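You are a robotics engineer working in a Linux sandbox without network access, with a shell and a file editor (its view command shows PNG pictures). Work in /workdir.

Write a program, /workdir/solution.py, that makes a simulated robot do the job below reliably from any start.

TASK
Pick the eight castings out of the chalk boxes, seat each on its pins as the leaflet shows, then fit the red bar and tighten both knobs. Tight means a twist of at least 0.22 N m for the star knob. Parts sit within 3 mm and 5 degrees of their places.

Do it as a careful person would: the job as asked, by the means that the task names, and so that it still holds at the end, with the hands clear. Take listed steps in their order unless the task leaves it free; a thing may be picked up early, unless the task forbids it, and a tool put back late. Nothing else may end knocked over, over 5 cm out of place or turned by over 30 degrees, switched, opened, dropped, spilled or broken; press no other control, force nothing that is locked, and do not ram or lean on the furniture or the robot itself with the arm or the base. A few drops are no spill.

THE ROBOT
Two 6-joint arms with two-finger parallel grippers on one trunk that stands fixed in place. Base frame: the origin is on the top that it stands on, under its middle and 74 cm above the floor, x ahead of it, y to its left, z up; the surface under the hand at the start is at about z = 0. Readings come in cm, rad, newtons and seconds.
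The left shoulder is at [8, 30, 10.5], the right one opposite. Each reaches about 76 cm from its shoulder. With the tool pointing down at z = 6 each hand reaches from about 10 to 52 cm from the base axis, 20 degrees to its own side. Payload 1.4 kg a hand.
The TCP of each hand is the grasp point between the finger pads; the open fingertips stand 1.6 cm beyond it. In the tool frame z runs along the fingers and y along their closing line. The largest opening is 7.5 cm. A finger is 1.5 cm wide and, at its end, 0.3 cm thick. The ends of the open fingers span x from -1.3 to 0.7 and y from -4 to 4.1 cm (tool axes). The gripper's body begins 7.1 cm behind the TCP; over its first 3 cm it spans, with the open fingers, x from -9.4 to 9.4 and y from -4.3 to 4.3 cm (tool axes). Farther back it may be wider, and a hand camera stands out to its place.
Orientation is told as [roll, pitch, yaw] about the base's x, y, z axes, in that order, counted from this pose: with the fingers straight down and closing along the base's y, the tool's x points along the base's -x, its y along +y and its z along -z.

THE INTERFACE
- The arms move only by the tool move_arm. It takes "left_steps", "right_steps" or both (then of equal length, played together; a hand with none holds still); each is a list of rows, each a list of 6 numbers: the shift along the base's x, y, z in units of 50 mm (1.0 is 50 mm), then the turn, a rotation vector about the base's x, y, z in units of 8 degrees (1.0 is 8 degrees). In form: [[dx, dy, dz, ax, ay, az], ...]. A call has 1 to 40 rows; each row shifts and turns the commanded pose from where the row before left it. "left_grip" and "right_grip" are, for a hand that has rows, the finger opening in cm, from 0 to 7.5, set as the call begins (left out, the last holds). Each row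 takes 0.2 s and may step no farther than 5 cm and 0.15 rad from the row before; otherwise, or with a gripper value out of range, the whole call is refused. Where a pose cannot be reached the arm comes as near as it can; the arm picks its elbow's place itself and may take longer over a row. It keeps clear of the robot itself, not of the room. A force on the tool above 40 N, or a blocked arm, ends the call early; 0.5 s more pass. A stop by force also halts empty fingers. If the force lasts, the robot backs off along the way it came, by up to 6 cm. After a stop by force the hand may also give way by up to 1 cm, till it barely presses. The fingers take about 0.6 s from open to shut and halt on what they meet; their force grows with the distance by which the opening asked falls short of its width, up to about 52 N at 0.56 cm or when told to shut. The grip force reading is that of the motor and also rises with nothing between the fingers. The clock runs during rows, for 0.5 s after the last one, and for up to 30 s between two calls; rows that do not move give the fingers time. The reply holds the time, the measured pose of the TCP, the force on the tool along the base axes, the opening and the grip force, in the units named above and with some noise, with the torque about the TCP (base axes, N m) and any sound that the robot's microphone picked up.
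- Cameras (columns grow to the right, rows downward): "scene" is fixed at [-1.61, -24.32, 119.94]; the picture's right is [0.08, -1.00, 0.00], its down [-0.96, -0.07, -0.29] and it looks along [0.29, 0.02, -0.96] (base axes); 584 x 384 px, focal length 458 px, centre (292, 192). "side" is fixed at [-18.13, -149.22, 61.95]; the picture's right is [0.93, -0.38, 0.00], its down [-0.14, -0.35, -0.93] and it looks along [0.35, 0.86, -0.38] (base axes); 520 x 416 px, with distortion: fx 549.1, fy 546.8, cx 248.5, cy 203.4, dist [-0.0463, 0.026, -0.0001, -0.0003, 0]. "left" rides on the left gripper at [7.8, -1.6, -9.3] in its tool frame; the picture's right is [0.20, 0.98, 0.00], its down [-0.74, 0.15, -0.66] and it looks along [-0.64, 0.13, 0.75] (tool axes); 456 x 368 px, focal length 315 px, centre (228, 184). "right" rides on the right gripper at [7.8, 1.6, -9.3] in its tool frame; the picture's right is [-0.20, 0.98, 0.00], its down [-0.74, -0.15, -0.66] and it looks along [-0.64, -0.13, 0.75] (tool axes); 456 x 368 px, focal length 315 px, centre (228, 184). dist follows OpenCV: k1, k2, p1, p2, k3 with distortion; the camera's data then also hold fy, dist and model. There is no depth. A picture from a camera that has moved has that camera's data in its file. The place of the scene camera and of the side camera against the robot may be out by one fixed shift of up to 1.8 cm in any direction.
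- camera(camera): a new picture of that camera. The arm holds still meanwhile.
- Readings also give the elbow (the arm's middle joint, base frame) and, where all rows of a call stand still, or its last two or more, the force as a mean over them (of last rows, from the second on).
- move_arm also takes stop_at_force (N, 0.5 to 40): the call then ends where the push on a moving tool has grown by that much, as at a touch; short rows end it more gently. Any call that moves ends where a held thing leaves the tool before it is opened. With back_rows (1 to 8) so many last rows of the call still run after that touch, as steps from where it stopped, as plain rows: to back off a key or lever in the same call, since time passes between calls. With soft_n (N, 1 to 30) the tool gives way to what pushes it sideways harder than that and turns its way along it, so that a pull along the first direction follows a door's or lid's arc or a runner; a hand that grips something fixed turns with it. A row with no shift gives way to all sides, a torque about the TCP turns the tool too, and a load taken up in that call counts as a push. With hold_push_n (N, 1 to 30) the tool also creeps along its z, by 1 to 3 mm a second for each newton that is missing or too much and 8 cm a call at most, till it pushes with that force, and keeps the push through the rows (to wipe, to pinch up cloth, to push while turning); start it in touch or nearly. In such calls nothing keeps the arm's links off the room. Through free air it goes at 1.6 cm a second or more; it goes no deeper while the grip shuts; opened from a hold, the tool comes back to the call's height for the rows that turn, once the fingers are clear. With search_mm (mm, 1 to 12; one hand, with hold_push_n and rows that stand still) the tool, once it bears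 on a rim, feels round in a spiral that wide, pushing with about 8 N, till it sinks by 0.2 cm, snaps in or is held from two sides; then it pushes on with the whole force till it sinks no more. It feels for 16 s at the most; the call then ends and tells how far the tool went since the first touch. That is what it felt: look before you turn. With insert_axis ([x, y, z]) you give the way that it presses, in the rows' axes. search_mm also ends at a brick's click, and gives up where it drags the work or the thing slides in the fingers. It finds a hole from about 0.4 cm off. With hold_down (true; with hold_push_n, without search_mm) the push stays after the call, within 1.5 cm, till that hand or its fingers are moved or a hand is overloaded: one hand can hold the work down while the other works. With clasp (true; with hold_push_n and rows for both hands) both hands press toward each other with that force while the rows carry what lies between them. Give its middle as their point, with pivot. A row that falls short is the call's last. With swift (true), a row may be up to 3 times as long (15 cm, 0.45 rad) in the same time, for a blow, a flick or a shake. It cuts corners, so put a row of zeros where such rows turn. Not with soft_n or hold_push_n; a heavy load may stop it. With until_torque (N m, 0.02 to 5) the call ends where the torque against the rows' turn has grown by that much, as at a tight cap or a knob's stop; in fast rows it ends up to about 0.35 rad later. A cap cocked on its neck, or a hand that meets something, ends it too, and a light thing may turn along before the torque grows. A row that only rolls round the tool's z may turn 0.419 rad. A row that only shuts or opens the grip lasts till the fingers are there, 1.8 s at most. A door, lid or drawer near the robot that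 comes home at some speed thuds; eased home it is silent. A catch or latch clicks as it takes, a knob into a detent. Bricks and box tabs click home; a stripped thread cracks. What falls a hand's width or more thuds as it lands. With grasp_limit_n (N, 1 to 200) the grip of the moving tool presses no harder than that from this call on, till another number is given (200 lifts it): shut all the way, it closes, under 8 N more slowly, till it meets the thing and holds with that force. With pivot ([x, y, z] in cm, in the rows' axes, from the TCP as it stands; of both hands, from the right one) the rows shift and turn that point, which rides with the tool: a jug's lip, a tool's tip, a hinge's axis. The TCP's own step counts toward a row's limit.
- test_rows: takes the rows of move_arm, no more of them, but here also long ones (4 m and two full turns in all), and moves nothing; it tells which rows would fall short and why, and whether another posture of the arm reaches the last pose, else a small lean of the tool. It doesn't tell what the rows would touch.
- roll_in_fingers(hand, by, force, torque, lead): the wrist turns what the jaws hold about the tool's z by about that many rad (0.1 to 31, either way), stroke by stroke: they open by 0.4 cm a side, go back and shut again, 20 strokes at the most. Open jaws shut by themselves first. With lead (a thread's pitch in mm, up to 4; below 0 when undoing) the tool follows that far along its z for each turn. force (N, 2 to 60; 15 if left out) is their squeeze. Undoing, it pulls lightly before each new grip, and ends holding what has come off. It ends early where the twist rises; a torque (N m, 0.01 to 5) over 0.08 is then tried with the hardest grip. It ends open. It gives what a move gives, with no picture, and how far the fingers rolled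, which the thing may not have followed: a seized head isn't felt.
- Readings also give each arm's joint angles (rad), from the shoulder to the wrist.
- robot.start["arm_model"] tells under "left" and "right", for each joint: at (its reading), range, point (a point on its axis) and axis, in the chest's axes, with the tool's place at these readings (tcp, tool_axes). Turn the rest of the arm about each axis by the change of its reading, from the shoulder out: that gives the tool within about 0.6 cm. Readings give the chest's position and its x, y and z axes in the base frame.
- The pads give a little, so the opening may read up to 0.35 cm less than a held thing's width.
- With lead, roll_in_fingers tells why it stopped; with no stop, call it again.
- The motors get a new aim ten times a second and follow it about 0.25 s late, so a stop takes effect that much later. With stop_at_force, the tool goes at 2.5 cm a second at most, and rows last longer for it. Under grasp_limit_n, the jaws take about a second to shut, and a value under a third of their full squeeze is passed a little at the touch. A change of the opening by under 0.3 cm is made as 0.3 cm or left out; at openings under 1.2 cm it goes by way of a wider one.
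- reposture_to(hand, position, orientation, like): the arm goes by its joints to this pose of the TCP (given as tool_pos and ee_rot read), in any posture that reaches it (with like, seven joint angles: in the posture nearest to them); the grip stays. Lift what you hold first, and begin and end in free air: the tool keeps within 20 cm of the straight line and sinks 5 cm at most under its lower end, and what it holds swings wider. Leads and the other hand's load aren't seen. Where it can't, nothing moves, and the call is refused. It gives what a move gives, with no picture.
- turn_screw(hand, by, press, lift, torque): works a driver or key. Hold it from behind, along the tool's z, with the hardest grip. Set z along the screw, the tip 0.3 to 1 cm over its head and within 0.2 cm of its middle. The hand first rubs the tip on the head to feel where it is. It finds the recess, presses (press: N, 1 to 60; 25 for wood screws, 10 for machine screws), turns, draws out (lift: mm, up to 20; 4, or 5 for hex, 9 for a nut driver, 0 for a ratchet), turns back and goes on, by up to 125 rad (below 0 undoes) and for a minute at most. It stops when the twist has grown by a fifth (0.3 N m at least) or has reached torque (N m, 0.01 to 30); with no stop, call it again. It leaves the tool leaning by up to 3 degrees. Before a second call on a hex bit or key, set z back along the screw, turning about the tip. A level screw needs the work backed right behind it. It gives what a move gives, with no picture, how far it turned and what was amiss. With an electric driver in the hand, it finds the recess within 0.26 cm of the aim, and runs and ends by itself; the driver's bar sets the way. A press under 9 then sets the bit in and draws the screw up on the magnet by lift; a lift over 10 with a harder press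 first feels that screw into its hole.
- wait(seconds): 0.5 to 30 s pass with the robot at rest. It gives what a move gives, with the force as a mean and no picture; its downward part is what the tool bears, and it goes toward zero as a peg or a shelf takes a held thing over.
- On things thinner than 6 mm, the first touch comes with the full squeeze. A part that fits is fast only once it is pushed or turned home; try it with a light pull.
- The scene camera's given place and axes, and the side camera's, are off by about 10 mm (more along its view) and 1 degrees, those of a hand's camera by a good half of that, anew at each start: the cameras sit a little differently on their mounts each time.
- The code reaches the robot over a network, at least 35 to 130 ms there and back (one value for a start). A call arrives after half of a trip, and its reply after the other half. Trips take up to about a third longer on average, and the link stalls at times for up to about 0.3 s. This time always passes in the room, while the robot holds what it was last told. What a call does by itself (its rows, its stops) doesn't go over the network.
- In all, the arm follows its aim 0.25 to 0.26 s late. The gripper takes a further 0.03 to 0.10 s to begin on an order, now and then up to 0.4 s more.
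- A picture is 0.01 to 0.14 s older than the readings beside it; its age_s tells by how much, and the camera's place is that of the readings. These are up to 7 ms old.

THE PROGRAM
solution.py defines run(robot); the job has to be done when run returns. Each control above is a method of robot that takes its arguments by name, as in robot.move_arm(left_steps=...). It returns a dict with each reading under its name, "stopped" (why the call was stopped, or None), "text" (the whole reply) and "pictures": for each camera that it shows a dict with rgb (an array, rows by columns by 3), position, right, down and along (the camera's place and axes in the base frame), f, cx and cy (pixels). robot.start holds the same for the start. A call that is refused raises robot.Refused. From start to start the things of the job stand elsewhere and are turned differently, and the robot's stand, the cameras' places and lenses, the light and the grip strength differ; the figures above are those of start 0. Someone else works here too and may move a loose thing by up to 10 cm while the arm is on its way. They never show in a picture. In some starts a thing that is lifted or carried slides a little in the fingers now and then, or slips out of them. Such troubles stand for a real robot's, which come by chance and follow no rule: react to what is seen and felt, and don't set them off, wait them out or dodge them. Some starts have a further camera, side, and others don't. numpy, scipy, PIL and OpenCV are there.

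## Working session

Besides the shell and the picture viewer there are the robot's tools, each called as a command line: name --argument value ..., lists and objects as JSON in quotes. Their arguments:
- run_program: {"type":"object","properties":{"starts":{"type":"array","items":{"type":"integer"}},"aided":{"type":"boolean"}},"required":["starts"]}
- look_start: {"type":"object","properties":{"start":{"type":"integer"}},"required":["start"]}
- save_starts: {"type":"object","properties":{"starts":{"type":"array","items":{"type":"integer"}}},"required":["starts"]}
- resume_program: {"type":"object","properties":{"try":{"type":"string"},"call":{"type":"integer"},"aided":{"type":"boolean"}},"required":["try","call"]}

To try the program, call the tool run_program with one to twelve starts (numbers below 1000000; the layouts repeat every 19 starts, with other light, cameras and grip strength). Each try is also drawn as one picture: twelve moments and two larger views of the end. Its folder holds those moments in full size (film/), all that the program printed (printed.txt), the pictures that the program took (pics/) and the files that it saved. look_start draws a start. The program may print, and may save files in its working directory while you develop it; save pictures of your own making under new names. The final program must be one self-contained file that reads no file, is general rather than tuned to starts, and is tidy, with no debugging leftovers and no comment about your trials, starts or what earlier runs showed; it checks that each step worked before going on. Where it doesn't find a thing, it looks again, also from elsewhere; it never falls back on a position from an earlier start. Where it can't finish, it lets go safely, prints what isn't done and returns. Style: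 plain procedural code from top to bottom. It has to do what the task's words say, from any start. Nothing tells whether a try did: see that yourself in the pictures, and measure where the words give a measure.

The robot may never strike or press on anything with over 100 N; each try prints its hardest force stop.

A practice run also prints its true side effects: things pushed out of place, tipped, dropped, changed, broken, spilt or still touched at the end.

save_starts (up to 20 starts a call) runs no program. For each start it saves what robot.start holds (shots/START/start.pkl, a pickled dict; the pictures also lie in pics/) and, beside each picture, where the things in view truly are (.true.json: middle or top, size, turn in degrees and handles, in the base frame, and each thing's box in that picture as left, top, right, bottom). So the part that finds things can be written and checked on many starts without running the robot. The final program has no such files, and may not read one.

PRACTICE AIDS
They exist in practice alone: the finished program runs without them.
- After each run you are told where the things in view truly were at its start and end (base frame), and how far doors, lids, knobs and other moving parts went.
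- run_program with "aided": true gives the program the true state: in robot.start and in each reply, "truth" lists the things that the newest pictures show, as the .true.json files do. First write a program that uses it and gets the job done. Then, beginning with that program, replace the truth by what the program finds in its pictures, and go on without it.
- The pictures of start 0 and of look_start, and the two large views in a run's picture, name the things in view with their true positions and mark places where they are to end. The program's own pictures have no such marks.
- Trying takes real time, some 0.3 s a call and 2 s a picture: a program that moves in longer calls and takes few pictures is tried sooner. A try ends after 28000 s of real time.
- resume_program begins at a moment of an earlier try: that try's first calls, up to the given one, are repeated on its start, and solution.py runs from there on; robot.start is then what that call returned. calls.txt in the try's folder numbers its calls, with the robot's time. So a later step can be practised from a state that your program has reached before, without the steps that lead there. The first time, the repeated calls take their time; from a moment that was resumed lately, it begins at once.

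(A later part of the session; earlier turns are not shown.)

```bash
cd /workdir && cat src/65_things.py src/70_plan.py src/75_fallen.py
```

```text
# ---------------------------------------------------------------- keeping track of the loose things

def match_near(pic, model, T, search, swing, spread):
    """Fits a model near the pose T: within search cm along its own level, and within the angle swing."""
    step = max(0.12, search / 12)
    shifts = grid_of((search, step), (search, step), (0.7 * (search > 1), 0.7))
    angle = step / norm(model["hull"][:, :2], axis=1).max()
    poses = [T @ turn(z=k * angle) for k in range(-int(swing / angle), int(swing / angle) + 1, 2)] + [T]
    tried = [best_shift(pic, model["channel"], edges_of(model, pic, pose)[::2], pose, shifts) for pose in poses]
    pose = max(tried, key=lambda entry: entry[1])[0]
    for reaches in ((6, 4), (2.5, 1.5)):
        prior = T @ levelled(inv(T) @ pose, 0.0)
        fit = fit_edges(pic, model["channel"], edges_of(model, pic, pose), prior, spread, pose, reaches)
        pose = fit["pose"]
    return fit


def convincing(fit):
    return fit["match"] > 0.75 and fit["seen"] > 0.3


def overlap(job, name, T, other, U):
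    """Whether two things at these poses would stand on the same ground."""
    if norm(T[:2, 3] - U[:2, 3]) > 24:
        return False
    a, b = (apply(pose, job["models"][n]["relief"][::19])[:, :2] for n, pose in ((name, T), (other, U)))
    near = cdist(a, b) < 0.3
    return max(near.any(0).mean(), near.any(1).mean()) > 0.12


def claim(job, name, T):
    """Notes where a thing lies; whatever else was thought to lie there doesn't."""
    for other, place in list(job["places"].items()):
        if other != name and other not in job["done"] and overlap(job, name, T, other, place):
            forget(job, other)
    job["places"][name] = T
    job["sure"].add(name)


def forget(job, name):
    job["places"].pop(name, None)
    job["sure"].discard(name)


def note_sighting(job, pic, name, fit):
    """Takes a fit of a thing that lies flat on the table as its place, and learns from it."""
    job["belief"][LOOSE_AT] = *fit["pose"][:2, 3], yaw_of(fit["pose"])
    job["doubt"][LOOSE_AT, :] = job["doubt"][:, LOOSE_AT] = 0
    job["doubt"][LOOSE_AT, LOOSE_AT] = np.diag(DOUBT[LOOSE_AT] ** 2)
    claim(job, name, levelled(learn(job, pic, loose_of, fit)))


def loose_names(job, kind):
    return [name for name, model in job["models"].items() if model["kind"] == kind and name not in job["done"]]


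def beside_jig(job, T):
    """Whether this place is on the table, off the jig and within the arms' range."""
    xy = apply(inv(jig_of(job["belief"])), T[:3, 3])[:2]
    return (abs(xy) > PLATE_HALF).any() and min(norm(T[:2, 3] - BASE[side]) for side in SIDES) < 72


def recognise(job, pic, name, middle, half):
    """Looks for a thing around this point in a hand's picture. Other castings are noted too."""
    model, corner, size, cell = job["models"][name], middle[:2] - half, (2 * half, 2 * half), half / 100
    if model["kind"] == "casting":
        spots = spot_castings(pic, [job["models"][n] for n in loose_names(job, "casting")], corner, size, cell)
        distinct = []
        for score, other, T in spots:
            if score > 0.25 and not any(n == other and norm(U - T) < 1 for n, U in distinct):
                distinct.append((other, T))
        fits = [(other, match_near(pic, job["models"][other], T, 0.25, 0, ON_TABLE)) for other, T in distinct[:16]]
        fits = [(other, fit) for other, fit in fits if fit["good"].reshape(-1, 2 * RING_POINTS).mean(1).min() > 0.5]
    elif model["kind"] == "knob":
        spots = spot_knobs(pic, corner, size, cell)
        fits = [(name, match_near(pic, model, T, 0.8, 30 * DEG, ON_TABLE)) for _, T in spots]
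    else:
        T = spot_rectangle(pic, "red", BAR_HALF, 1.0)[1]
        fits = [(name, match_near(pic, model, T, 3.0, 4 * DEG, ON_TABLE))]
    taken = {}
    for other, fit in sorted(fits, key=lambda entry: -entry[1]["match"]):
        T = fit["pose"]
        if (convincing(fit) and fit["seen"] > 0.55 and other not in taken and beside_jig(job, T) and abs(T[2, 3]) < 1.0
                and not any(overlap(job, other, T, n, U["pose"]) for n, U in taken.items())):
            taken[other] = fit
            claim(job, other, levelled(T, 0.0))
    if name in taken:
        note_sighting(job, pic, name, taken[name])
    return name in taken


def survey(job, pic):
    """Gives rough places to the things that no hand camera has confirmed, from a scene picture."""
    if job["leaflet"] is not None:
        hide(pic, np.eye(4), leaflet_face(job["leaflet"], 0.0))
    note_bare_table(job, pic)
    wanted = [name for name in job["models"] if name not in job["sure"]]
    spots = spot_castings(pic, [job["models"][name] for name in wanted if name in NESTS], *TABLE, 0.2)
    if "red bar" in wanted:
        score, T = spot_rectangle(pic, "red", BAR_HALF, 1.0)
        spots.append((score, "red bar", T))
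    for score, T in spot_knobs(pic, *TABLE, 0.2):
        left = T[1, 3] > job["belief"][JIG_AT][1]
        spots += [(0.4 + 0.3 * score - 0.02 * (left != (name == "left knob")), name, T)
                  for name in wanted if job["models"][name]["kind"] == "knob"]
    for name in wanted:
        forget(job, name)
    for score, name, T in sorted(spots, key=lambda entry: -entry[0]):
        if (score > 0.45 and name not in job["places"] and beside_jig(job, T)
                and not any(overlap(job, name, T, other, U) for other, U in job["places"].items())
                and not any(other == name and norm(T[:2, 3] - U[:2, 3]) < 3 for other, U in job["dead ends"])):
            job["places"][name] = T
    draw_maps(job)


def view_place(job, name, target, wide, wish=None):
    """Looks at a point of the table with the hand that sees it best, and tells if the thing is there."""
    draw_maps(job)
    options = []
    for side in SIDES:
        wished = wish is not None and wish[0] == side
        yaw = wish[1] if wished else np.arctan2(target[1] - BASE[side][1], target[0] - BASE[side][0])
        cost, pose = view_from(job, side, target, yaw, (30, 33, 36, 40) if wide else (20, 23, 26, 30, 36), 3.0)
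        options.append((cost - 6 * wished, side, pose))
    cost, side, pose = min(options, key=lambda option: option[0])
    if not np.isfinite(cost):
        return False
    arm = job["arms"][side]
    open_hand(job, arm)
    return travel(job, arm, pose) and recognise(job, look(job, arm), name, target, 17 if wide else 12)


def find(job, name):
    """Gets a close look at a thing: where it was last seen, then by the scene camera, then all over the table."""
    job["dead ends"] = []
    for attempt in range(4):
        if name not in job["places"]:
            for arm in job["arms"].values():
                park(job, arm, (AWAY, ASIDE)[attempt == 2])
            survey(job, scene_picture(job))
        if name in job["places"]:
            place, wish = job["places"][name], None
            plan = plan_move(job, name, ferry=False)
            if plan and name != "red bar":
                wish = plan["side"], yaw_of(place @ job["models"][name]["grips"][plan["grip"]] @ DOWN)
            for wide in (name == "red bar", True):
                if name in job["places"] and view_place(job, name, place[:3, 3] + [0, 0, 1.5], wide, wish):
                    return True
                wish = None
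            if name not in job["places"] or not recover(job, name, place, 0.0):
                job["dead ends"].append((name, place))
                forget(job, name)
            if name in job["done"]:
                return False
    for x, y in sorted(grid_of((27, 18), (72, 18)) + [29, 0], key=lambda xy: xy[1]):
        if beside_jig(job, shift(x, y)) and view_place(job, name, np.array([x, y, 1.5]), True):
            return True
    return False

# ---------------------------------------------------------------- planning

def backed(poses, rise):
    """Tool poses drawn back along the fingers till they are this much higher."""
    result = np.array(poses)
    result[..., :3, 3] += poses[..., :3, 2] * rise / np.minimum(poses[..., 2:3, 2], -0.6)
    return result


def reach_costs(job, side, poses, above):
    """Rules out the poses beyond the arm's limits, and makes those near them dear."""
    room = np.minimum(leeway(job, side, poses), leeway(job, side, above))
    stretch = norm(poses[..., :2, 3] - BASE[side], axis=-1)
    costs = np.interp(room, [-0.035, 0, 0.04, 0.15], [10, 2.5, 0.7, 0]) + (stretch / 50) ** 2
    return np.where(room > -0.035, costs, np.inf)


def room_costs(job, poses, gaps):
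    """Rules out the poses at which the hand, opened this wide, would touch something; a close pass is dear."""
    costs, gaps = np.zeros(len(poses)), np.ceil(4 * gaps) / 4
    for gap in np.unique(gaps):
        points, which = hand_points(gap), gaps == gap
        on_body = points[:, 2] <= -4.5
        close = clearance(job["close map"], poses[which], points[~on_body])
        close = np.minimum(close, clearance(job["close map"], poses[which], points[on_body]) - 0.7)
        wide = clearance(job["wide map"], poses[which], points[on_body])
        costs[which] = np.where(close > 0.1, np.interp(wide, [-20, 0, 0.5, 2], [20, 8, 1.5, 0]), np.inf)
    return costs


def room_above(job, pose, gap, top):
    """How far the hand has to draw back from this pose for its fingertips to be over top and clear of all else."""
    rises = top - apply(pose, (0, 0, TIP))[2] + np.arange(0, 3.0, 0.25)
    clear = clearance(job["wide map"], np.array([backed(pose, rise) for rise in rises]), hand_points(gap)) > 0.3
    return rises[np.r_[clear[:-1], True].argmax()]


def table_costs(job, side, model, place):
    """For each grip, the cost of taking the thing from this place on the table or leaving it there."""
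    poses = place @ model["grips"]
    crowded = clearance(job["wide map"], poses, grid_of((0.5, 1), (3.0, 1), (0, 1)) + [0, 0, TIP]) < 0
    return reach_costs(job, side, poses, backed(poses, 4.0)) + room_costs(job, poses, model["widths"] + 2.0) + crowded


def nest_costs(job, side, model):
    """For each grip, the least cost of fitting the thing, and by how much it is then turned in its nest."""
    turns = np.arange(model["turns"]) * 2 * np.pi / model["turns"]
    costs = []
    for angle in turns:
        poses = jig_of(job["belief"]) @ model["nest"] @ turn(z=angle) @ model["grips"]
        cost = reach_costs(job, side, poses, shift(z=model["entry"] + 1.5) @ poses)
        cost += room_costs(job, poses, model["widths"] + 0.9)
        if model["kind"] == "knob":
            cost += np.where((model["leans"] == 0) & ~model["rough"], abs(joints_for(job, side, poses)[:, 5]), np.inf)
        costs.append(2 * cost + model["costs"] + model["setbacks"][side] + 8 * model["rough"])
    return np.min(costs, 0), turns[np.argmin(costs, 0)]


def free_spots(job, model):
    """Places on the table where the thing could lie with room all round it."""
    spots = np.array([flat(x + 28, y, yaw * DEG) for x, y, yaw in grid_of((18, 3), (54, 3), (165, 30))])
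    spots = spots[abs(spots[:, 1, 3] - job["belief"][JIG_AT][1]) < 56]
    outline = cv2.convexHull(model["relief"][:, :2].astype(np.float32))[::2, 0]
    points = at_height(np.r_[outline + 1.0 * outline / norm(outline, axis=1, keepdims=True),
                             model["relief"][::251, :2]], 0.0)
    return spots[clearance(job["wide map"] + ~job["bare"], spots, points) > -0.1]


def plan_move(job, name, ferry=True):
    """The hand, grip and goal for a thing: its nest, or else a spot from which a new grip gets it there."""
    model, place = job["models"][name], levelled(job["places"][name], 0.0)
    draw_maps(job, name)
    take = np.array([table_costs(job, side, model, place) + model["setbacks"][side] for side in SIDES])
    fit, turns = np.swapaxes([nest_costs(job, side, model) for side in SIDES], 0, 1)
    best = np.unravel_index((take + fit).argmin(), take.shape)
    cost, plan = (take + fit)[best], dict(side=SIDES[best[0]], grip=best[1], spot=None, turn=turns[best])
    if ferry and cost > fit.min() + 4.0 and np.isfinite(take).any():
        detour, other = plan_ferry(job, model, place, take + model["costs"], fit)
        cost, plan = (detour, other) if detour + 1.0 < cost else (cost, plan)
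    return plan if np.isfinite(cost) else None


def plan_ferry(job, model, place, take, fit):
    """The best spot on the table to move a thing to, given the costs of taking it and of fitting it."""
    note_bare_table(job, scene_picture(job))
    spots = free_spots(job, model)
    way = 0.02 * norm(spots[:, :2, 3] - place[:2, 3], axis=1)

    def by_reach(side, costs):
        cheapest = np.argsort(costs)[:16]
        poses = spots[:, None] @ model["grips"][cheapest]
        return np.minimum((reach_costs(job, side, poses, poses) + costs[cheapest]).min(1), SECOND_MOVE)

    guess = way + sum(np.minimum(*map(by_reach, SIDES, leg)) for leg in (take, fit))
    best, hits = (np.inf, None), 0
    for k in np.argsort(guess)[:1200:3]:
        there = np.array([table_costs(job, side, model, spots[k]) for side in SIDES])
        onward = min((there + fit).min(), SECOND_MOVE - np.isfinite(there).mean())
        index, grip = np.unravel_index((take + there).argmin(), there.shape)
        total = (take + there)[index, grip] + way[k] + onward
        if total < best[0]:
            best = (total, dict(side=SIDES[index], grip=grip, spot=spots[k], turn=0.0))
        hits += total < SECOND_MOVE - 1
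        if hits >= 25:
            break
    return best


def note_setback(job, name, plan):
    """Makes a grip that didn't work, and those like it, dearer from now on."""
    model = job["models"][name]
    apart = norm(model["grips"] - model["grips"][plan["grip"]], axis=(1, 2))
    model["setbacks"][plan["side"]] += 1.5 * np.exp(-(apart / 0.4) ** 2)

# ---------------------------------------------------------------- finding a thing that has fallen

def evidence(job, pic, name, target):
    """Adds three maps to a hand's picture: edges, brass, and votes for this thing's colour.

    A vote is 1 where the colour shows, -1 where it doesn't, and 0 where something else may hide it.
    """
    seen, model = see_jig(job, aim_camera(job, pic)), job["models"][name]
    jig = jig_of(job["belief"])
    pic["pose"] = jig @ inv(seen) @ pic["pose"]
    if job["leaflet"] is not None:
        hide(pic, np.eye(4), leaflet_face(job["leaflet"], 1.0))
    table = dict(pic, hidden=pic["hidden"].copy())
    hide(table, jig, at_height(grid_of((1, 2), (1, 2)) * PLATE_HALF, 0.0))
    shade, mauve, blue = (cv2.blur(pic[channel], (3, 3)) - np.median(np.r_[0, pic[channel][view["hidden"] == 0]])
                          for channel, view in (("shade", pic), ("mauve", pic), ("blue", table)))
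    brass = (blue < -0.3) & (mauve - blue / 2 > 0.12) & (mauve < 0.08)
    level = {"casting": np.minimum(mauve / 0.014, 2 - blue / 0.13), "bar": mauve / 0.17,
             "knob": np.maximum((4 * mauve - shade) / 0.5, 2 * brass)}[model["kind"]]
    votes, known = np.tanh(2 * level - 2), np.zeros(level.shape, np.uint8)
    if model["kind"] != "bar":
        known = cover(pic, job["jig"], jig)
        for other in job["places"].keys() - {name}:
            known |= cover(pic, job["models"][other], job["places"][other])
        unknown = cv2.erode((votes > known + pic["hidden"]).astype(np.uint8), None)
        _, blobs, stats, _ = cv2.connectedComponentsWithStats(unknown)
        areas = stats[:, cv2.CC_STAT_AREA] * (norm(pic["pose"][:3, 3] - target) / pic["f"]) ** 2
        known |= unknown & (areas > 3 * np.ptp(model["hull"], axis=0)[:2].prod())[blobs]
    maps = dict(votes=np.where(cv2.dilate(known, np.ones((5, 5))), np.minimum(votes, 0) * (known == 0), votes),
                brass=brass, edges=np.tanh(np.hypot(*np.gradient(pic["shade"])) / 0.06))
    return dict(pic, **{key: np.pad((image * (1 - pic["hidden"]))[1:-1, 1:-1], 1).astype(np.float32)
                        for key, image in maps.items()})


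def agreement(job, model, pics, T):
    """How many pixels speak for a thing at this pose; fewer if it floats over the table or sinks into it."""
    low = apply(T, model["hull"])[:, 2].min()
    total = -300 * (low if beside_jig(job, T) else min(low - PLATE_TOP, 0)) ** 2
    for pic in pics:
        mask = cover(pic, model, T)
        total += pic["votes"][mask > 0].sum() + 2 * pic["edges"][mask > cv2.erode(mask, None)].sum()
        if model["kind"] == "knob":
            insert = cover(pic, dict(corners=model["corners"][-1:] * [1, 1, 0.3]), T) > pic["hidden"]
            total += (3 * pic["brass"][insert] - 0.5 * ((pic["pose"] - T)[:3, 3] @ T[:3, 2] < 0)).sum()
    return total


def stir(model, step, twirl=(0, 0, 0)):
    """The change of pose that moves a thing's points by about these six lengths, after a turn about its middle."""
    middle, radii = shift(z=model["hull"][:, 2].max() / 2), np.sqrt(model["spread"].sum() - model["spread"])
    return middle @ twist(step / np.r_[radii, 1, 1, 1]) @ turn(*twirl) @ inv(middle)


def climb(model, score, poses, sizes, width):
    """Improves each pose by random steps of these sizes, width of them at a time."""
    dice = np.random.default_rng(0)
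    for size in sizes:
        steps = size * dice.normal(size=(width, 6)) * (dice.random((width, 6)) < 0.6)
        tried = poses[:, None] @ np.array([np.eye(4)] + [stir(model, step) for step in steps])
        poses = tried[np.arange(len(poses)), np.reshape(score(tried.reshape(-1, 4, 4)), (len(poses), -1)).argmax(1)]
    return poses


def best_of(score, poses, count):
    """So many poses that differ from each other, best first."""
    kept = []
    for T in poses[np.argsort(score(poses))[::-1]]:
        if len(kept) < count and all(norm((T - U)[:3] * [2, 2, 3, 1]) > 1.5 for U in kept):
            kept.append(T)
    return np.array(kept)


def rough_poses(model, pics, target):
    """Poses in any attitude at which a thing lies within what all pictures show of its colour."""
    half, cell = 12.0 + norm(model["hull"], axis=1).max(), 0.3
    corner, shape = np.r_[target[:2] - half, -0.6], np.array([2 * half / cell, 2 * half / cell, 40], int)
    voxels = corner + cell * np.moveaxis(np.indices(shape), 0, -1)
    volume = np.mean([sample(cv2.blur(pic["votes"], (7, 7)), project(pic, np.eye(4), voxels)) for pic in pics], 0)
    volume = np.pad(volume[1:-1, 1:-1, 1:-1], 1, constant_values=-1)
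    dice = np.random.default_rng(0)
    points = dice.choice(model["relief"], 80)

    def score(poses):
        cells = np.clip(np.rint((apply_each(poses, points) - corner) / cell).astype(int), 0, shape - 1)
        return volume[cells[..., 0], cells[..., 1], cells[..., 2]].mean(1)

    weights = np.maximum(volume.ravel(), 0.0).astype(float) ** 4 + 1e-9
    poses = np.tile(np.eye(4), (30000, 1, 1))
    poses[:, :3, :3] = Rotation.from_quat(dice.normal(size=(len(poses), 4))).as_matrix()
    poses[:, :3, 3] = (dice.choice(voxels.reshape(-1, 3), len(poses), p=weights / weights.sum())
                       - np.einsum("nij,nj->ni", poses[:, :3, :3], dice.choice(points, len(poses))))
    return best_of(score, climb(model, score, best_of(score, poses, 200), np.geomspace(1.0, 0.15, 20), 30), 30)


def locate(job, model, pics, target):
    """The pose of a thing near this point, however it lies, or None if the pictures don't bear it out."""
    def score(poses):
        return [agreement(job, model, pics, T) for T in poses]

    def polished(T):
        options = dict(initial_simplex=0.35 * np.eye(7, 6) - 0.05, maxfev=250, xatol=0.02, fatol=5)
        result = minimize(lambda step: -score([T @ stir(model, step)])[0], np.zeros(6), method="Nelder-Mead", options=options)
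        return T @ stir(model, result.x)

    twirls = np.array([stir(model, np.zeros(6), k * np.pi / 5 * axis) for k in range(10) for axis in np.eye(3)[:2]])
    poses = rough_poses(model, pics, target)
    for _ in range(2):
        poses = best_of(score, (poses[:, None] @ twirls).reshape(-1, 4, 4), 16)
        poses = best_of(score, climb(model, score, poses, [0.5, 0.4, 0.3, 0.3, 0.2, 0.2], 15), 5)
        poses = best_of(score, np.array([polished(T) for T in poses]), 3)
    inside, around = [np.zeros(1)], [np.zeros(1)]
    for pic in pics:
        mask = cover(pic, model, poses[0])
        inside.append(pic["votes"][mask > 0])
        around.append(pic["votes"][cv2.dilate(mask, np.ones((13, 13))) > cv2.dilate(mask, np.ones((5, 5)))])
    inside, around = np.concatenate(inside), np.concatenate(around).clip(0)
    return poses[0] if inside.mean() - 2 * around.mean() > max(0.18, 0.5 * abs(inside).mean()) else None


def views_round(job, side, target, far):
    """Poses from which a hand sees a place from four sides, and their cost."""
    toward = np.arctan2(target[1] - BASE[side][1], target[0] - BASE[side][0])
    views = [view_from(job, side, target, toward + yaw * DEG, np.arange(32 if far else 24, 42, 3), 20.0)
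             for yaw in (-90, -30, 30, 90)]
    return sum(min(cost, 100) for cost, _ in views), [pose for cost, pose in views if np.isfinite(cost)]
```

```bash
cd /workdir && cat src/80_handle.py src/82_right.py
```

```text
# ---------------------------------------------------------------- taking, carrying and setting down

def pick(job, arm, name, grip):
    """Takes a thing that has just been seen on the table and lifts it, aiming by sight on the way down."""
    model = job["models"][name]
    on_thing, width = model["grips"][grip], model["widths"][grip]
    if model["kind"] == "knob":
        set_fingers(job, arm, width + 2.0)
    else:
        open_hand(job, arm)
    draw_maps(job)
    over = room_above(job, job["places"][name] @ on_thing, arm["gap"], model["hull"][:, 2].max() + 0.5)
    if not travel(job, arm, backed(job["places"][name] @ on_thing, over + 2.0)):
        return False
    for search in (1.5, 0.6):
        pic = look(job, arm)
        fit = match_near(pic, model, job["places"][name], search, 6 * DEG, ON_TABLE)
        if not convincing(fit):
            slide(job, arm, backed(pic["tool"], 2.0), 2.0)
            return False
        note_sighting(job, pic, name, fit)
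        if search > 1:
            steer(job, arm, backed(job["places"][name] @ on_thing, over), width, 0.25)
    if arm["gap"] > width + 2.3:
        set_fingers(job, arm, min(OPEN, width + 2.0))
    if take(job, arm, name, on_thing, width, over):
        slide(job, arm, backed(tool_of(job, arm), 4.0), 1.0)
    return arm["thing"] is not None


def steer(job, arm, goal, width, tolerance):
    """Brings the fingertips, this far apart, to where the goal puts them. False if they stay far off."""
    tips = np.array([(0, way * width / 2, TIP) for way in (-1, 1)])
    slide(job, arm, goal, 0.8)
    settle(job, arm, goal, tips, tolerance, 2)
    return miss_of(job, arm, goal, tips) < 0.7


def take(job, arm, name, on_thing, width, over):
    """Goes down from this far over a thing and shuts the fingers on it. The arm notes its pose in the tool's frame."""
    if not steer(job, arm, job["places"][name] @ on_thing, width, 0.18):
        slide(job, arm, backed(tool_of(job, arm), over + 1.0), 0.8)
        return False
    held = inv(tool_of(job, arm)) @ job["places"][name]
    set_fingers(job, arm, 0.0)
    if abs(arm["gap"] - width) > 0.8:
        let_go(job, arm, width + 2.0)
        return False
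    arm["thing"], arm["held"] = job["models"][name], shift(y=inv(on_thing)[1, 3] - held[1, 3]) @ held
    forget(job, name)
    draw_maps(job)
    return True


def let_go(job, arm, opening):
    """Opens the fingers and draws them straight back. A thing that they held is taken to stay where it is."""
    tool = tool_of(job, arm)
    if arm["thing"]:
        job["places"][arm["thing"]["name"]], arm["thing"] = thing_of(job, arm), None
    set_fingers(job, arm, min(OPEN, opening))
    slide(job, arm, backed(tool, 4.2), 0.8)


def check_hold(job, arm, pic):
    """Notes how the thing sits in the fingers, as this picture shows it. False if it isn't seen there."""
    model, held = arm["thing"], arm["held"]
    fit = match_near(pic, model, pic["tool"] @ held, 0.5, 8 * DEG, IN_HAND)
    if fit["match"] < 0.8:
        tilts = (9, 3) if model["kind"] == "bar" else (30, 6)
        slid = [pic["tool"] @ shift(z=z) @ turn(y=tilt * DEG) @ held for z, tilt in grid_of((0.6, 0.6), tilts)]
        shifts = at_height(grid_of((1.5, 0.15), (1.5, 0.15)), 0.0)
        tried = [best_shift(pic, model["channel"], edges_of(model, pic, pose)[::2], pose, shifts) for pose in slid]
        other = match_near(pic, model, max(tried, key=lambda entry: entry[1])[0], 0.25, 4 * DEG, IN_HAND)
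        fit = other if other["match"] > max(fit["match"] + 0.1, 0.75) else fit
    if fit["match"] < 0.6:
        return False
    seen = inv(pic["tool"]) @ fit["pose"]
    arm["held"] = seen @ shift((inv(seen) @ held)[0, 3]) if model["kind"] == "bar" else seen
    return True


def set_down(job, arm, pose):
    """Lowers the held thing till it meets the table in this pose, and lets go."""
    if any(arm["thing"] and travel(job, arm, backed(pose @ inv(arm["held"]), 3.5)) for _ in range(3)):
        if arm["thing"] and arm["held"][2, 2] < -0.6:
            check_hold(job, arm, look(job, arm))
        for rise in (1.4, 0.0):
            if arm["thing"]:
                slide(job, arm, backed(shift(z=0.1) @ pose @ inv(arm["held"]), rise), 0.5, touching=not rise)
    let_go(job, arm, arm["gap"] + 2.0)


# ---------------------------------------------------------------- fitting things to the jig

def see_nest(job, arm, pic):
    """The jig's pose in the picture of a hand that holds a thing. By a stud, the fitted bar shows it best."""
    jig = see_jig(job, pic)
    if arm["thing"]["kind"] == "knob":
        bar, pic = job["models"]["red bar"], dict(pic, hidden=pic["hidden"].copy())
        hide(pic, pic["tool"] @ arm["held"], grid_of((2.2, 4.4), (2.2, 4.4), (1.5, 3.0)) + [0, 0, 1.5])
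        fit = match_near(pic, bar, jig @ bar["nest"], 0.4, 0, np.array([0.01, 0.01, 0.01, 0.3, 0.3, 0.15]))
        if fit["match"] > 0.7 and fit["good"].sum() > 30:
            jig = learn(job, aim_camera(job, pic), lambda belief: jig_of(belief) @ bar["nest"], fit) @ inv(bar["nest"])
    return jig


def line_up(job, arm, target, tries):
    """Brings the held thing to this pose on the jig, by sight. Returns where that is for the arm, or None."""
    for attempt in range(tries + 1):
        pic = look(job, arm)
        if not arm["thing"] or not check_hold(job, arm, pic):
            return None
        marks, tolerance = arm["thing"]["marks"], 0.17 if arm["thing"]["kind"] == "casting" else 0.13
        goal = see_nest(job, arm, pic) @ target
        misses = apply(thing_of(job, arm), marks) - apply(goal, marks)
        aside = norm(misses[:, :2], axis=1).max()
        if attempt == tries or (aside < tolerance and abs(misses[:, 2]).max() < 0.3):
            return goal if aside < 0.6 else None
        if slide(job, arm, goal @ inv(arm["held"]), 0.6):
            settle(job, arm, goal @ inv(arm["held"]), apply(arm["held"], marks), tolerance, 2)


def view_bar_end(job, arm):
    """Brings the free hand to where it looks across the held bar's nearer end. Returns that hand, or None."""
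    helper, jig = job["arms"][SIDES[arm["side"] == "left"]], jig_of(job["belief"])
    target = apply(jig, (0, np.sign(BASE[helper["side"]][1]) * BAR_HALF[0], STUD_TOP))
    draw_maps(job, standing=arm)
    cost, pose = view_from(job, helper["side"], target, yaw_of(jig), (22, 26, 30, 36, 42), 25.0)
    open_hand(job, helper)
    arrived = np.isfinite(cost) and swing_to(job, helper, joints_for(job, helper["side"], pose))
    draw_maps(job)
    return helper if arrived else None


def check_bar_end(job, arm, helper):
    """Notes how the bar sits lengthwise in the fingers, which only the other hand's camera can see."""
    pic = look(job, arm)
    check_hold(job, arm, pic)
    expected = inv(see_jig(job, pic)) @ thing_of(job, arm)
    pic = look(job, helper)
    jig = see_jig(job, pic)
    rows, columns = np.indices(pic["hidden"].shape)
    along = on_plane(pic, inv(jig) @ pic["pose"], np.dstack([columns, rows]), expected[2, 3])[0][..., 1]
    pic["hidden"] = np.maximum(pic["hidden"], along * np.sign(BASE[helper["side"]][1]) < 7).astype(np.float32)
    fit = match_near(pic, arm["thing"], jig @ expected, 1.5, 0, np.array([0.02, 0.01, 0.02, 0.6, 0.3, 0.15]))
    if fit["match"] > 0.6:
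        arm["held"] = arm["held"] @ shift((inv(jig @ expected) @ fit["pose"])[0, 3])


def lower(job, arm, above, depth):
    """Lowers the held thing from this pose in stages, feeling round where it comes to rest. True if it went down."""
    spiral = [shift(*0.45 * np.sin(a / 4) * np.array([np.cos(a), np.sin(a)])) for a in np.linspace(0, 4 * np.pi, 33)]
    for share in (0.4, 0.7, 1.0):
        goal = shift(z=-share * depth) @ above @ inv(arm["held"])
        slide(job, arm, goal, 0.35, touching=True)
        if arm["thing"] and tool_of(job, arm)[2, 3] > goal[2, 3] + 0.5:
            drive(job, arm, joints_for(job, arm["side"], spiral @ goal), touching=True)
        if not arm["thing"] or tool_of(job, arm)[2, 3] > goal[2, 3] + 0.5:
            return False
    return True


def seat(job, arm, turned):
    """Gets the held thing onto its pins or studs; a knob till its thread has taken. The hand keeps its hold."""
    model, helper = arm["thing"], None
    nest, hover = model["nest"] @ turn(z=turned), model["entry"] + HOVER
    if not travel(job, arm, jig_of(job["belief"]) @ shift(z=hover + 1.0 + model["weight"]) @ nest @ inv(arm["held"])):
        return False
    if model["kind"] == "bar" and line_up(job, arm, shift(z=hover + 0.3) @ nest, 2) is not None:
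        helper = view_bar_end(job, arm)
    for nudge in NUDGES:
        if helper and arm["thing"]:
            check_bar_end(job, arm, helper)
        above = line_up(job, arm, shift(*nudge, hover) @ nest, 4)
        if above is None:
            return False
        if start_thread(job, arm, above) if model["kind"] == "knob" else lower(job, arm, above, hover):
            return True
        if arm["thing"]:
            slide(job, arm, above @ inv(arm["held"]), 0.6)
    return False


def check_off(job, arm, name):
    """Counts a thing as done if the hand's camera sees it in its nest, from where it is or from farther off."""
    model = job["models"][name]
    if norm((job["places"][name] - jig_of(job["belief"]) @ model["nest"])[:2, 3]) > 1.5:
        return False
    for distance in (None, 22, 30):
        nest = jig_of(job["belief"]) @ model["nest"]
        if distance:
            draw_maps(job)
            cost, pose = view_from(job, arm["side"], nest[:3, 3], 0.0, distance + np.arange(0, 12, 3), 1.0)
            if not np.isfinite(cost) or not travel(job, arm, pose):
                continue
        open_hand(job, arm)
        pic = look(job, arm)
        fit_nest = see_jig(job, pic) @ model["nest"]
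        fit = match_near(pic, model, fit_nest, 0.25, np.pi / 6 * (model["kind"] == "knob"), ON_TABLE)
        misses = apply(inv(fit_nest) @ fit["pose"], model["marks"]) - model["marks"]
        if convincing(fit) and (abs(misses) < IN_NEST[model["kind"]]).all():
            claim(job, name, nest)
            job["done"].add(name)
            return True
    return False

# ---------------------------------------------------------------- setting a fallen thing upright

def all_round_grips(model):
    """The tool's poses on a thing from every side, across it or by its faces, and its width in each."""
    lines = [(flat(x, y, yaw, z), width) for x, y, z, yaw, width in model["lines"]]
    lines += [(shift(*xy.mean(0)) @ turn(x=way * np.pi / 2), np.nan) for xy, *_ in model["prisms"] for way in (-1, 1)]
    ways = np.array([turn(y=k * 15 * DEG) @ DOWN @ shift(z=-depth) for k in range(24) for depth in (0.3, 1.0)])
    depths, backs = np.array(FINGER_SECTIONS)[::-1, :2].T
    grips, widths = [], []
    for line, width in lines:
        x, y, z = np.moveaxis(apply_each(inv(line @ ways), model["relief"][::5]), -1, 0)
        between = (z < TIP) & (x < 0.7) & (x > np.interp(z, depths, backs))
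        low, high = np.where(between, y, 9).min(1), np.where(between, y, -9).max(1)
        for k in np.flatnonzero(((z > -5.5) | (abs(x) > 11)).all(1) & (high > low) & ~(abs(high - low - width) > 0.4)):
            grips.append(line @ ways[k] @ shift(y=(low[k] + high[k]) / 2))
            widths.append(high[k] - low[k])
    return np.array(grips), np.array(widths)


def release_poses(model, lying):
    """Ways to stand a thing on the rim of its foot, with costs. Dear ones only bring it nearer to upright."""
    middle, foot, ways = model["relief"].mean(0), model["hull"][model["hull"][:, 2] < 0.2], spokes(24)
    reaches = (foot - middle)[:, :2] @ ways.T
    poses, costs = [np.eye(4)], [0.0]
    for way, rim in zip(ways, foot[reaches.argmax(0)]):
        for tilt in np.array([12, 25, 36, 46, 58, 68, 80, 92, 102]) * DEG:
            falls_flat = (middle[2] * np.sin(tilt) * ways @ way < 0.72 * np.cos(tilt) * reaches.max(0)).all()
            if falls_flat or tilt < tilt_of(lying) - 50 * DEG:
                pose = shift(*rim) @ turn(-tilt * way[1], tilt * way[0]) @ shift(*-rim)
                poses.append(shift(z=-apply(pose, model["hull"])[:, 2].min()) @ pose)
                costs.append(3 * tilt if falls_flat else 10 + 5 * tilt)
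    return np.array(poses), np.array(costs)


def plan_righting(job, side, name, tried):
    """The grip, its width, and the pose on bare table in which to let go of a fallen thing; or None."""
    model, lying = job["models"][name], job["places"][name]
    draw_maps(job, name)
    grips, widths = all_round_grips(model)
    poses = lying @ grips
    lever = norm(grips[:, :3, 3] + 0.8 * grips[:, :3, 2] - model["relief"].mean(0), axis=1)
    take = (reach_costs(job, side, poses, backed(poses, 4.0)) + reach_costs(job, side, poses, shift(z=5.0) @ poses)) / 2
    take += room_costs(job, shift(z=-0.15) @ poses, widths + 1.3) + 0.5 * lever + 4 * (1 + poses[:, 2, 2])
    take += sum(4 * np.exp(-norm(grips - grip, axis=(1, 2)) ** 2) for grip in tried)
    stands, costs = release_poses(model, lying)
    pairs = []
    for k in np.flatnonzero(np.isfinite(take) & (poses[:, 2, 2] < -0.6)):
        points, tools = hand_points(widths[k] + 1.6), stands @ grips[k]
        low = (apply_each(tools, points)[..., 2] - 0.8 * (points[:, 2] < -4.5)).min(1)
        total = np.where((low > 0.2) & (tools[:, 2, 2] < -0.25), take[k] + costs + 3 * (1 + tools[:, 2, 2]), np.inf)
        pairs += [(total[j], k, j) for j in np.argsort(total)[:2] if np.isfinite(total[j])]
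    spots, best = free_spots(job, model), (np.inf, None)
    for cost, k, j in sorted(pairs)[:80] * bool(len(spots)):
        tools = spots @ stands[j] @ grips[k]
        costs = cost + reach_costs(job, side, tools, backed(tools, 4.0)) + 0.03 * norm((spots - lying)[:, :2, 3], axis=1)
        near = np.argsort(costs)[:60]
        costs = costs[near] + room_costs(job, tools[near], np.full(len(near), widths[k] + 2.5))
        if costs.min() < best[0]:
            best = (costs.min(), (grips[k], widths[k], spots[near[costs.argmin()]] @ stands[j]))
    return best[1]


def set_upright(job, arm, name, grip, width, stand):
    """Takes a thing as it lies, stands it on the table as planned, and lets it tip onto its foot."""
    model, lying = job["models"][name], job["places"][name]
    draw_maps(job)
    over = room_above(job, lying @ grip, OPEN, apply(lying, model["hull"])[:, 2].max() + 0.5)
    if not travel(job, arm, backed(lying @ grip, over + 0.5)):
        return
    pic = look(job, arm)
    pic = evidence(job, pic, name, lying[:3, 3])
    lying = max((shift(*xy) @ lying for xy in grid_of((1.05, 0.15), (1.05, 0.15))),
                key=lambda T: agreement(job, model, [pic], T) - 30 * norm(T - lying))
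    job["places"][name] = tool_of(job, arm) @ arm["mount"] @ inv(pic["pose"]) @ lying
    set_fingers(job, arm, min(OPEN, width + 1.6))
    slide(job, arm, backed(job["places"][name] @ grip, over), 0.8)
    if take(job, arm, name, grip, width, over):
        slide(job, arm, shift(z=5.0) @ tool_of(job, arm), 0.8)
        set_down(job, arm, stand)


def recover(job, name, last, reach):
    """Looks for a thing in any attitude within reach of where it last was, and rights it.

    True once it lies upright on the table, or in its nest.
    """
    model, tried, hands = job["models"][name], [], 0
    targets = [last[:2, 3] + offset for offset in ([(0, 0)] + list(reach * spokes(6)) * (reach > 0))]
    for _ in range(14):
        target = np.r_[targets[0], 2.5]
        job["places"][name] = job["places"].get(name, last)
        draw_maps(job)
        plans = {side: views_round(job, side, target, model["kind"] == "bar") for side in SIDES}
        side = sorted(SIDES, key=lambda side: plans[side][0])[hands % 2]
        arm = job["arms"][side]
        open_hand(job, arm)
        pics = [look(job, arm) for pose in plans[side][1] if travel(job, arm, pose)]
        T = locate(job, model, [evidence(job, pic, name, target) for pic in pics], target) if len(pics) > 1 else None
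        if T is None:
            targets, hands = targets[1:], 0
            if not targets:
                break
            continue
        job["places"][name], targets[0] = T, T[:2, 3]
        if tilt_of(T) < 20 * DEG and beside_jig(job, T) and abs(T[2, 3]) < 1.0:
            claim(job, name, levelled(T, 0.0))
            return True
        if tilt_of(T) < 10 * DEG and model["kind"] != "knob" and check_off(job, arm, name):
            return True
        if norm((T[:3, 3] - target)[:2]) < 5.0:
            note_bare_table(job, scene_picture(job))
            plan = plan_righting(job, side, name, tried)
            if plan:
                tried.append(plan[0])
                set_upright(job, arm, name, *plan)
                targets[0], hands = job["places"][name][:2, 3], 0
            hands += not plan
    return False
```

```bash
cd /workdir && cat src/85_knob.py src/90_run.py; cat ed.py pl.py t_right.py t_fall.py x3.py
```

```text
# ---------------------------------------------------------------- turning the knobs

def screw_poses(job, arm, foot, angles, pitch=0.0):
    """The tool's poses when it is turned clockwise by these angles about a knob whose foot is at this point."""
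    poses = shift(*foot) @ hinge(2, yaw_of(thing_of(job, arm)) - angles)
    poses[:, 2, 3] -= pitch * angles / (2 * np.pi)
    return poses @ inv(arm["held"])


def turning_room(job, arm, foot, way):
    """How far the hand can turn about the knob: clockwise for way 1, else the other way."""
    angles = np.arange(0, 200, 5) * DEG
    free = leeway(job, arm["side"], screw_poses(job, arm, foot, way * angles)) > 0.04
    return angles[np.argmin(np.r_[free[1:], False])]


def stroke(job, arm, foot, angle, pace, pitch=0.0, **options):
    """Turns the hand clockwise about the knob, by pace a row."""
    poses = screw_poses(job, arm, foot, np.linspace(0, angle, int(abs(angle) / pace) + 2)[1:], pitch)
    return drive(job, arm, joints_for(job, arm["side"], poses), touching=True, **options)


def start_thread(job, arm, above):
    """Presses the held knob lightly on its stud and turns it. True if a light pull then doesn't lift it."""
    pressed = shift(z=-HOVER - LEAD_IN - 0.25) @ above
    slide(job, arm, pressed @ inv(arm["held"]), 0.3, touching=True)
    angle = turning_room(job, arm, pressed[:3, 3], 1)
    stroke(job, arm, pressed[:3, 3], angle, 5 * DEG)
    tool = tool_of(job, arm)
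    slide(job, arm, shift(z=0.9) @ tool, 0.4, touching=True)
    if arm["thing"] and tool_of(job, arm)[2, 3] < tool[2, 3] + 0.4:
        slide(job, arm, tool, 0.4, touching=True)
        return True
    if arm["thing"] and slide(job, arm, shift(z=1.3) @ tool, 0.4):
        stroke(job, arm, thing_of(job, arm)[:3, 3], -angle, 7.5 * DEG)
    return False


def draw_tight(job, arm, foot):
    """Turns on in small steps. True once the knob resists with the twist asked for."""
    for pose in screw_poses(job, arm, foot, np.arange(1, 13) * 1.5 * DEG):
        if arm["twist"] > TIGHT:
            return True
        drive(job, arm, joints_for(job, arm["side"], pose[None]), touching=True)
    return False


def tighten(job, arm):
    """Turns the started knob down stroke by stroke, slowly toward the end of its thread, till it is tight."""
    model, foot = arm["thing"], thing_of(job, arm)[:3, 3]
    job["places"][model["name"]], arm["thing"] = thing_of(job, arm), None
    arm["held"] = inv(model["grips"][(model["leans"] == 0) & ~model["rough"]][0])
    turns_left = (model["entry"] - LEAD_IN) / PITCH
    while turns_left > -3:
        set_fingers(job, arm, 5.8)
        stroke(job, arm, foot, -(turning_room(job, arm, foot, -1) // (60 * DEG)) * 60 * DEG, 7.5 * DEG)
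        if not arm["in_step"]:
            get_in_step(job, arm)
        settle(job, arm, screw_poses(job, arm, foot, np.zeros(1))[0], np.zeros((1, 3)), 0.3, 1)
        set_fingers(job, arm, 0.0)
        angle, before = turning_room(job, arm, foot, 1), arm["q"][5]
        if not 3.0 < arm["gap"] < 4.1 or angle < 30 * DEG:
            return False
        whole = stroke(job, arm, foot, angle, (7.5 if turns_left > 1.5 else 3.0) * DEG, PITCH, until_torque=0.3)
        turns = (angle if whole else max(before - arm["q"][5], 0.3)) / (2 * np.pi)
        turns_left, foot = turns_left - turns, foot - [0, 0, PITCH * turns]
        if (arm["twist"] > 0.25 or not whole) and draw_tight(job, arm, foot):
            return True
    return False


# ---------------------------------------------------------------- the job

def new_job(robot):
    models = [*map(casting_model, NESTS), bar_model(), knob_model("left knob", 1), knob_model("right knob", -1)]
    return {"robot": robot, "arms": {side: new_arm(robot.start, side) for side in SIDES},
            "models": {model["name"]: model for model in models},
            "outlines": jig_map(), "jig": jig_model(), "belief": np.zeros(len(DOUBT)),
            "doubt": np.diag(DOUBT ** 2), "scene fix": np.eye(4), "jig seen": False, "leaflet": None,
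            "places": {}, "sure": set(), "done": set(), "fallen": set(), "dead ends": [], "bare": np.zeros(MAP[1], bool)}


def get_bearings(job):
    """Parks the arms, finds the jig and the leaflet, calibrates both arms, and surveys the table."""
    draw_maps(job)
    for arm in job["arms"].values():
        drive(job, arm, joint_path(arm["q"], TUCKED + [arm["q"][0], 0, 0, 0, 0, 0], 0.0, 5.0), rest=0)
        park(job, arm, AWAY)
    pic = scene_picture(job)
    score, rough = spot_rectangle(pic, "blue", PLATE_HALF, PLATE_TOP)
    if score < 0.2:
        return False
    job["belief"][JIG_AT] = *rough[:2, 3], yaw_of(rough), PLATE_TOP
    job["jig seen"], job["leaflet"] = True, spot_leaflet(pic, rough)
    draw_maps(job)
    for side in sorted(SIDES, key=lambda side: -norm(rough[:2, 3] - BASE[side])):
        if not calibrate(job, job["arms"][side], 5 if norm(rough[:2, 3] - BASE[side]) < 48 else 3):
            return False
    job["scene fix"] = shift(*(jig_of(job["belief"]) - rough)[:2, 3])
    pic["pose"] = job["scene fix"] @ pic["given"]
    job["leaflet"] = spot_leaflet(pic, jig_of(job["belief"]))
    survey(job, pic)
    return True


def install(job, name):
    """Gets one thing into its place on the jig, starting over from a new look after each mishap."""
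    model = job["models"][name]
    for _ in range(12):
        if name in job["fallen"]:
            recover(job, name, job["places"][name], 18.0)
            job["fallen"].discard(name)
        if name in job["done"] or not find(job, name):
            return
        plan = plan_move(job, name)
        if plan is None:
            return
        arm, origin = job["arms"][plan["side"]], levelled(job["places"][name], 0.0)
        if not pick(job, arm, name, plan["grip"]):
            note_setback(job, name, plan)
        elif plan["spot"] is not None:
            set_down(job, arm, plan["spot"])
        elif seat(job, arm, plan["turn"]):
            fast = model["kind"] != "knob" or tighten(job, arm)
            let_go(job, arm, arm["gap"] + (1.1 if model["kind"] == "casting" else 2.2))
            if (fast and check_off(job, arm, name)) or model["kind"] == "knob":
                return
            job["fallen"].add(name)
        elif arm["thing"]:
            note_setback(job, name, plan)
            set_down(job, arm, origin)
        if arm["gap"] < 0.5:
            let_go(job, arm, 0.0)


def load_jig(job):
    """The leaflet's steps in their order. A casting that fails is tried again after the others."""
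    for step in (list(NESTS), ["red bar"], ["left knob", "right knob"]):
        for name in step + [name for name in step if name in NESTS]:
            if name not in job["done"]:
                install(job, name)
        if not job["done"].issuperset(step):
            return


def clear_away(job):
    """Lays down whatever a hand still holds, and parks the arms."""
    draw_maps(job)
    for arm in job["arms"].values():
        if arm["thing"]:
            spots = free_spots(job, arm["thing"])
            spots = spots[leeway(job, arm["side"], spots @ inv(arm["held"])) > 0]
            here = thing_of(job, arm)
            set_down(job, arm, min(spots, key=lambda spot: norm(spot - here), default=levelled(here, 0.0)))
        park(job, arm, ASIDE)


def run(robot):
    job = new_job(robot)
    try:
        if get_bearings(job):
            load_jig(job)
    except (robot.Refused, cv2.error, ValueError) as error:
        print("Stopped:", error)
    clear_away(job)
    left = [name for name in job["models"] if name not in job["done"]]
    print("Not done: " + ", ".join(left) if left else "Done: castings seated, bar fitted, both knobs tight.")
def sub(p,*pairs):
    p='/workdir/src/'+p; s=open(p).read()
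    for a,b in zip(pairs[::2],pairs[1::2]):
        assert a in s,(p,a); s=s.replace(a,b)
    open(p,'w').write(s)
def func(p,name,new):
    import re
    p='/workdir/src/'+p; s=open(p).read()
    m=re.search(r'^def %s\(.*?(?=^def |^# -----|\Z)'%name,s,re.S|re.M); assert m,(p,name)
    tail=s[m.end():]
    s=s[:m.start()]+(new.strip('\n')+('\n\n\n' if tail else '\n') if new else '')+tail
    open(p,'w').write(s)
import sys,re,glob
# pl.py RUN START [from_call [to_call]] : compact log
d=glob.glob('/workdir/runs/%03d_start%s'%(int(sys.argv[1]),sys.argv[2]))[0]
a=int(sys.argv[3]) if len(sys.argv)>3 else 0; b=int(sys.argv[4]) if len(sys.argv)>4 else 10**9
skip=sys.argv[5].split(',') if len(sys.argv)>5 else []
for l in open((glob.glob(d+'/log.txt')+[d+'/printed.txt'])[0]):
    l=l.rstrip()
    m=re.match(r'\s*(\d+) ',l)
    if m and not a<=int(m[1])<=b: continue
    if any(s in l for s in skip): continue
    if ' | ' in l and 'time_s' in l:
        h=re.search(r"'hand': '(\w+)'",l); other={'left':'right','right':'left'}[h[1]] if h else 'zzz'
        l=' | '.join(x for x in l.split(' | ') if not x.startswith((other,'chest')) and 'elbow' not in x and 'wrist_force' not in x).replace(h[1]+'_','')
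        print(l[:520])
    else: print(l[:230])
from t_fall import *
C=cases(); found=pickle.load(open('found.pkl','rb'))
def report(tag,job,name):
    m=job['models'][name]; T=job['places'][name]
    for s in SIDES:
        t=time.time(); r=plan_righting(job,s,name,[])
        if r is None: print(tag,name,'tilt %d'%(tilt_of(T)/DEG),T[:2,3],s,None); continue
        g,w,U=r; tl=lambda X:int(np.degrees(np.arccos(-X[2,2])))
        print(tag,name,'tilt %d'%(tilt_of(T)/DEG),T[:2,3],s,'%.1fs'%(time.time()-t),'grip at',g[:3,3]+.8*g[:3,2],'close',g[:3,1],'w %.1f'%w,'tool tilt',tl(T@g),'->',tl(U@g),'stand',int(tilt_of(U)/DEG),U[:2,3])
for i in (1,5,7,8,11,15,19,20,22,24,25,26,27):
    c=C[i]; job,pics=setup(c,{c['run']:{C[j]['name']:T for j,T in found.items() if j<i and C[j]['run']==c['run']}}); job['places'][c['name']]=found[i]
    report(i,job,c['name'])
c=C[23]; job,pics=setup(c)
for name in ('drop link','wishbone','far steering arm','far hub carrier','far caliper bracket','left knob','red bar'):
    m=job['models'][name]
    for R in (turn(x=np.pi),turn(x=np.pi/2) if m['kind']=='casting' else turn(x=59*DEG) if m['kind']=='knob' else turn(x=143*DEG)):
        T=flat(38,-36,.7)@R; T=shift(z=-apply(T,m['hull'])[:,2].min())@T; j=dict(job,places={name:T}); report('syn',j,name)
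from t_cases import *
import time,t7,re
TN={'far steering arm':'left-hand steering arm','far hub carrier':'right-hand hub carrier','drop link':'drop link','far caliper bracket':'right-hand caliper bracket','near caliper bracket':'left-hand caliper bracket','wishbone':'wishbone','near steering arm':'right-hand steering arm','near hub carrier':'left-hand hub carrier','red bar':'keeper bar','left knob':'star knob','right knob':'star knob'}
JOB=t7.getjob(sorted(glob.glob('runs/012_start31/d/job_*.pkl'))[0]); JOB['jig']=jig_model()
def setup(c,found={}):
    job=dict(JOB,places=dict(c['places']),done=c['done'],belief=c['belief'],leaflet=c['leaflet'],bare=c['bare'])
    for n,T in found.get(c['run'],{}).items():
        if n!=c['name']: job['places'][n]=T
    pics=[load(c['run'],n) for n in c['pics']]; ck=max((f for f in glob.glob(rundir(c['run'])+'/d/job_*.pkl')),key=lambda f:int(f.split('_')[-1][:-4])); sv=pickle.load(open(ck,'rb'))
    job['arms'],job['doubt']=sv['arms'],sv['doubt']
    return job,pics
def true(c):
    l=[t for t in c['truth'] if t['name']==TN[c['name']]]
    return min(l,key=lambda t:norm(t['centre'][:2]-c['at'][:2,3])) if l else None
def show(p,v,m,T,W=(190,160)):
    im=p['rgb'].copy() if v is None else np.dstack([((v+1)*127).astype(np.uint8)]*3)
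    cv2.drawContours(im,cv2.findContours(cover(p,m,T),cv2.RETR_LIST,cv2.CHAIN_APPROX_NONE)[0],-1,(0,255,0),1)
    u=project(p,T,[(0,0,0),(0,0,3)]).astype(int); cv2.line(im,tuple(u[0].tolist()),tuple(u[1].tolist()),(255,0,0),1)
    if m['kind']=='bar': return cv2.resize(im,W,interpolation=cv2.INTER_AREA)
    return cv2.getRectSubPix(im,W,tuple(map(float,u[0])))
if __name__=='__main__':
    import sol
    sol.EDGE_W=float(os.environ.get('EW',2))
    C=cases(); ims=[]; found={}
    want=list(map(int,sys.argv[1:])) or range(len(C))
    try: found=pickle.load(open('found.pkl','rb'))
    except FileNotFoundError: pass
    for i in want:
        c=C[i]; job,pics=setup(c,{c['run']:{C[j]['name']:T for j,T in found.items() if j<i and C[j]['run']==c['run']}}); t=time.time(); m=job['models'][c['name']]
        pics=[evidence(job,p,c['name'],c['at'][:3,3]) for p in pics]
        P,S=locate(job,m,pics,c['at'][:3,3]); tr=true(c); T=P[0]
        mk=[cover(p,m,T) for p in pics]; ins=np.concatenate([p['votes'][k>0] for p,k in zip(pics,mk)]); out=np.concatenate([p['votes'][cv2.dilate(k,np.ones((13,13)))>cv2.dilate(k,np.ones((5,5)))] for p,k in zip(pics,mk)])
        print(i,c['name'][:12],'%.0fs'%(time.time()-t),tr and (tr['centre'],tr['tilt']),np.round(apply(T,(m['relief'].max(0)+m['relief'].min(0))/2),1),'in %.2f/%.2f out %.2f'%(ins.mean(),abs(ins).mean(),np.maximum(out,0).mean()),[(int(tilt_of(T)/DEG),int(s)) for T,s in zip(P[:5],S)],flush=True)
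        if len(sys.argv)==1 and i!=3: found[i]=T
        ims+=[show(p,None,m,P[0]) for p in pics]+([show(p,p['votes'],m,P[0]) for p in pics] if len(want)<=10 else [])
    pickle.dump(found,open('found.pkl','wb'))
    save('a',grid(ims,8))
def experiment(robot):
    start=int(_os.getcwd().split('start')[-1])
    if start<31: return _run(robot)
    rng=np.random.default_rng(start); job=new_job(robot); get_bearings(job); cases=[]
    names=list(NESTS); rng.shuffle(names)
    for name in names[:2]: install(job,name)
    order=names[2:]+['left knob','right knob','red bar']; on_jig={order[1]:-10,order[3]:10,order[6+start%2]:0}
    if start%2: on_jig['red bar']=0
    for name in order:
        m=job['models'][name]
        if not find(job,name): continue
        draw_maps(job,name); place=levelled(job['places'][name],0.)
        c=np.array([table_costs(job,s,m,place)+m['costs'] for s in SIDES]); i,g=np.unravel_index(c.argmin(),c.shape)
        arm=job['arms'][SIDES[i]]
        if not np.isfinite(c.min()) or not pick(job,arm,name,g): continue
        note_bare_table(job,scene_picture(job)); spots=free_spots(job,m); goal=None
        for k in range(3000):
            if name in on_jig: T=jig_of(job['belief'])@flat(rng.uniform(-9,9),on_jig[name]+rng.uniform(-4,4),rng.uniform(-3.2,3.2)); tilt=rng.uniform(0,30)*(name!='red bar'); h=rng.uniform(5.5,7)
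            elif len(spots): T=spots[rng.integers(len(spots))]; tilt=rng.uniform(65,110 if k<1500 else 90)*(name!='red bar') if k<2500 else 0; h=rng.uniform(2,4)
            else: break
            a=np.pi/2*(rng.random()<.3)+np.pi*rng.integers(2)+rng.normal()*.2
            T=T@turn(np.cos(a)*tilt*DEG,np.sin(a)*tilt*DEG); T=shift(z=h-apply(T,m['hull'])[:,2].min())@T
            G=(T@inv(arm['held']))[None]
            if leeway(job,arm['side'],G)[0]>.03 and clearance(job['wide map'],G,hand_points(OPEN))[0]>1.5 and G[0,2,2]<-.05: goal=G[0]; break
        if goal is None: set_down(job,arm,place); continue
        travel(job,arm,shift(z=2)@goal); slide(job,arm,goal)
        at=thing_of(job,arm); arm['thing']=None; set_fingers(job,arm,OPEN); slide(job,arm,shift(z=1)@backed(goal,4.2),.8)
        job['places'][name]=levelled(at,0.); job['sure'].add(name)
        pics=look_round(job,np.r_[at[:2,3],2.5]); tr=[]
        _p('CASE',name,_fmt(at),[p['n'] for p in pics],_true(m))
        cases.append(dict(name=name,at=at,pics=[p['n'] for p in pics],truth=_S.get('truth'),places=dict(job['places']),done=set(job['done']),belief=job['belief'].copy(),leaflet=job['leaflet'],bare=job['bare'].copy()))
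        _pk.dump(cases,open('d/cases.pkl','wb'))
        job['places'][name]=levelled(at,3.5 if name in on_jig else 2.); job['done'].add(name)
```

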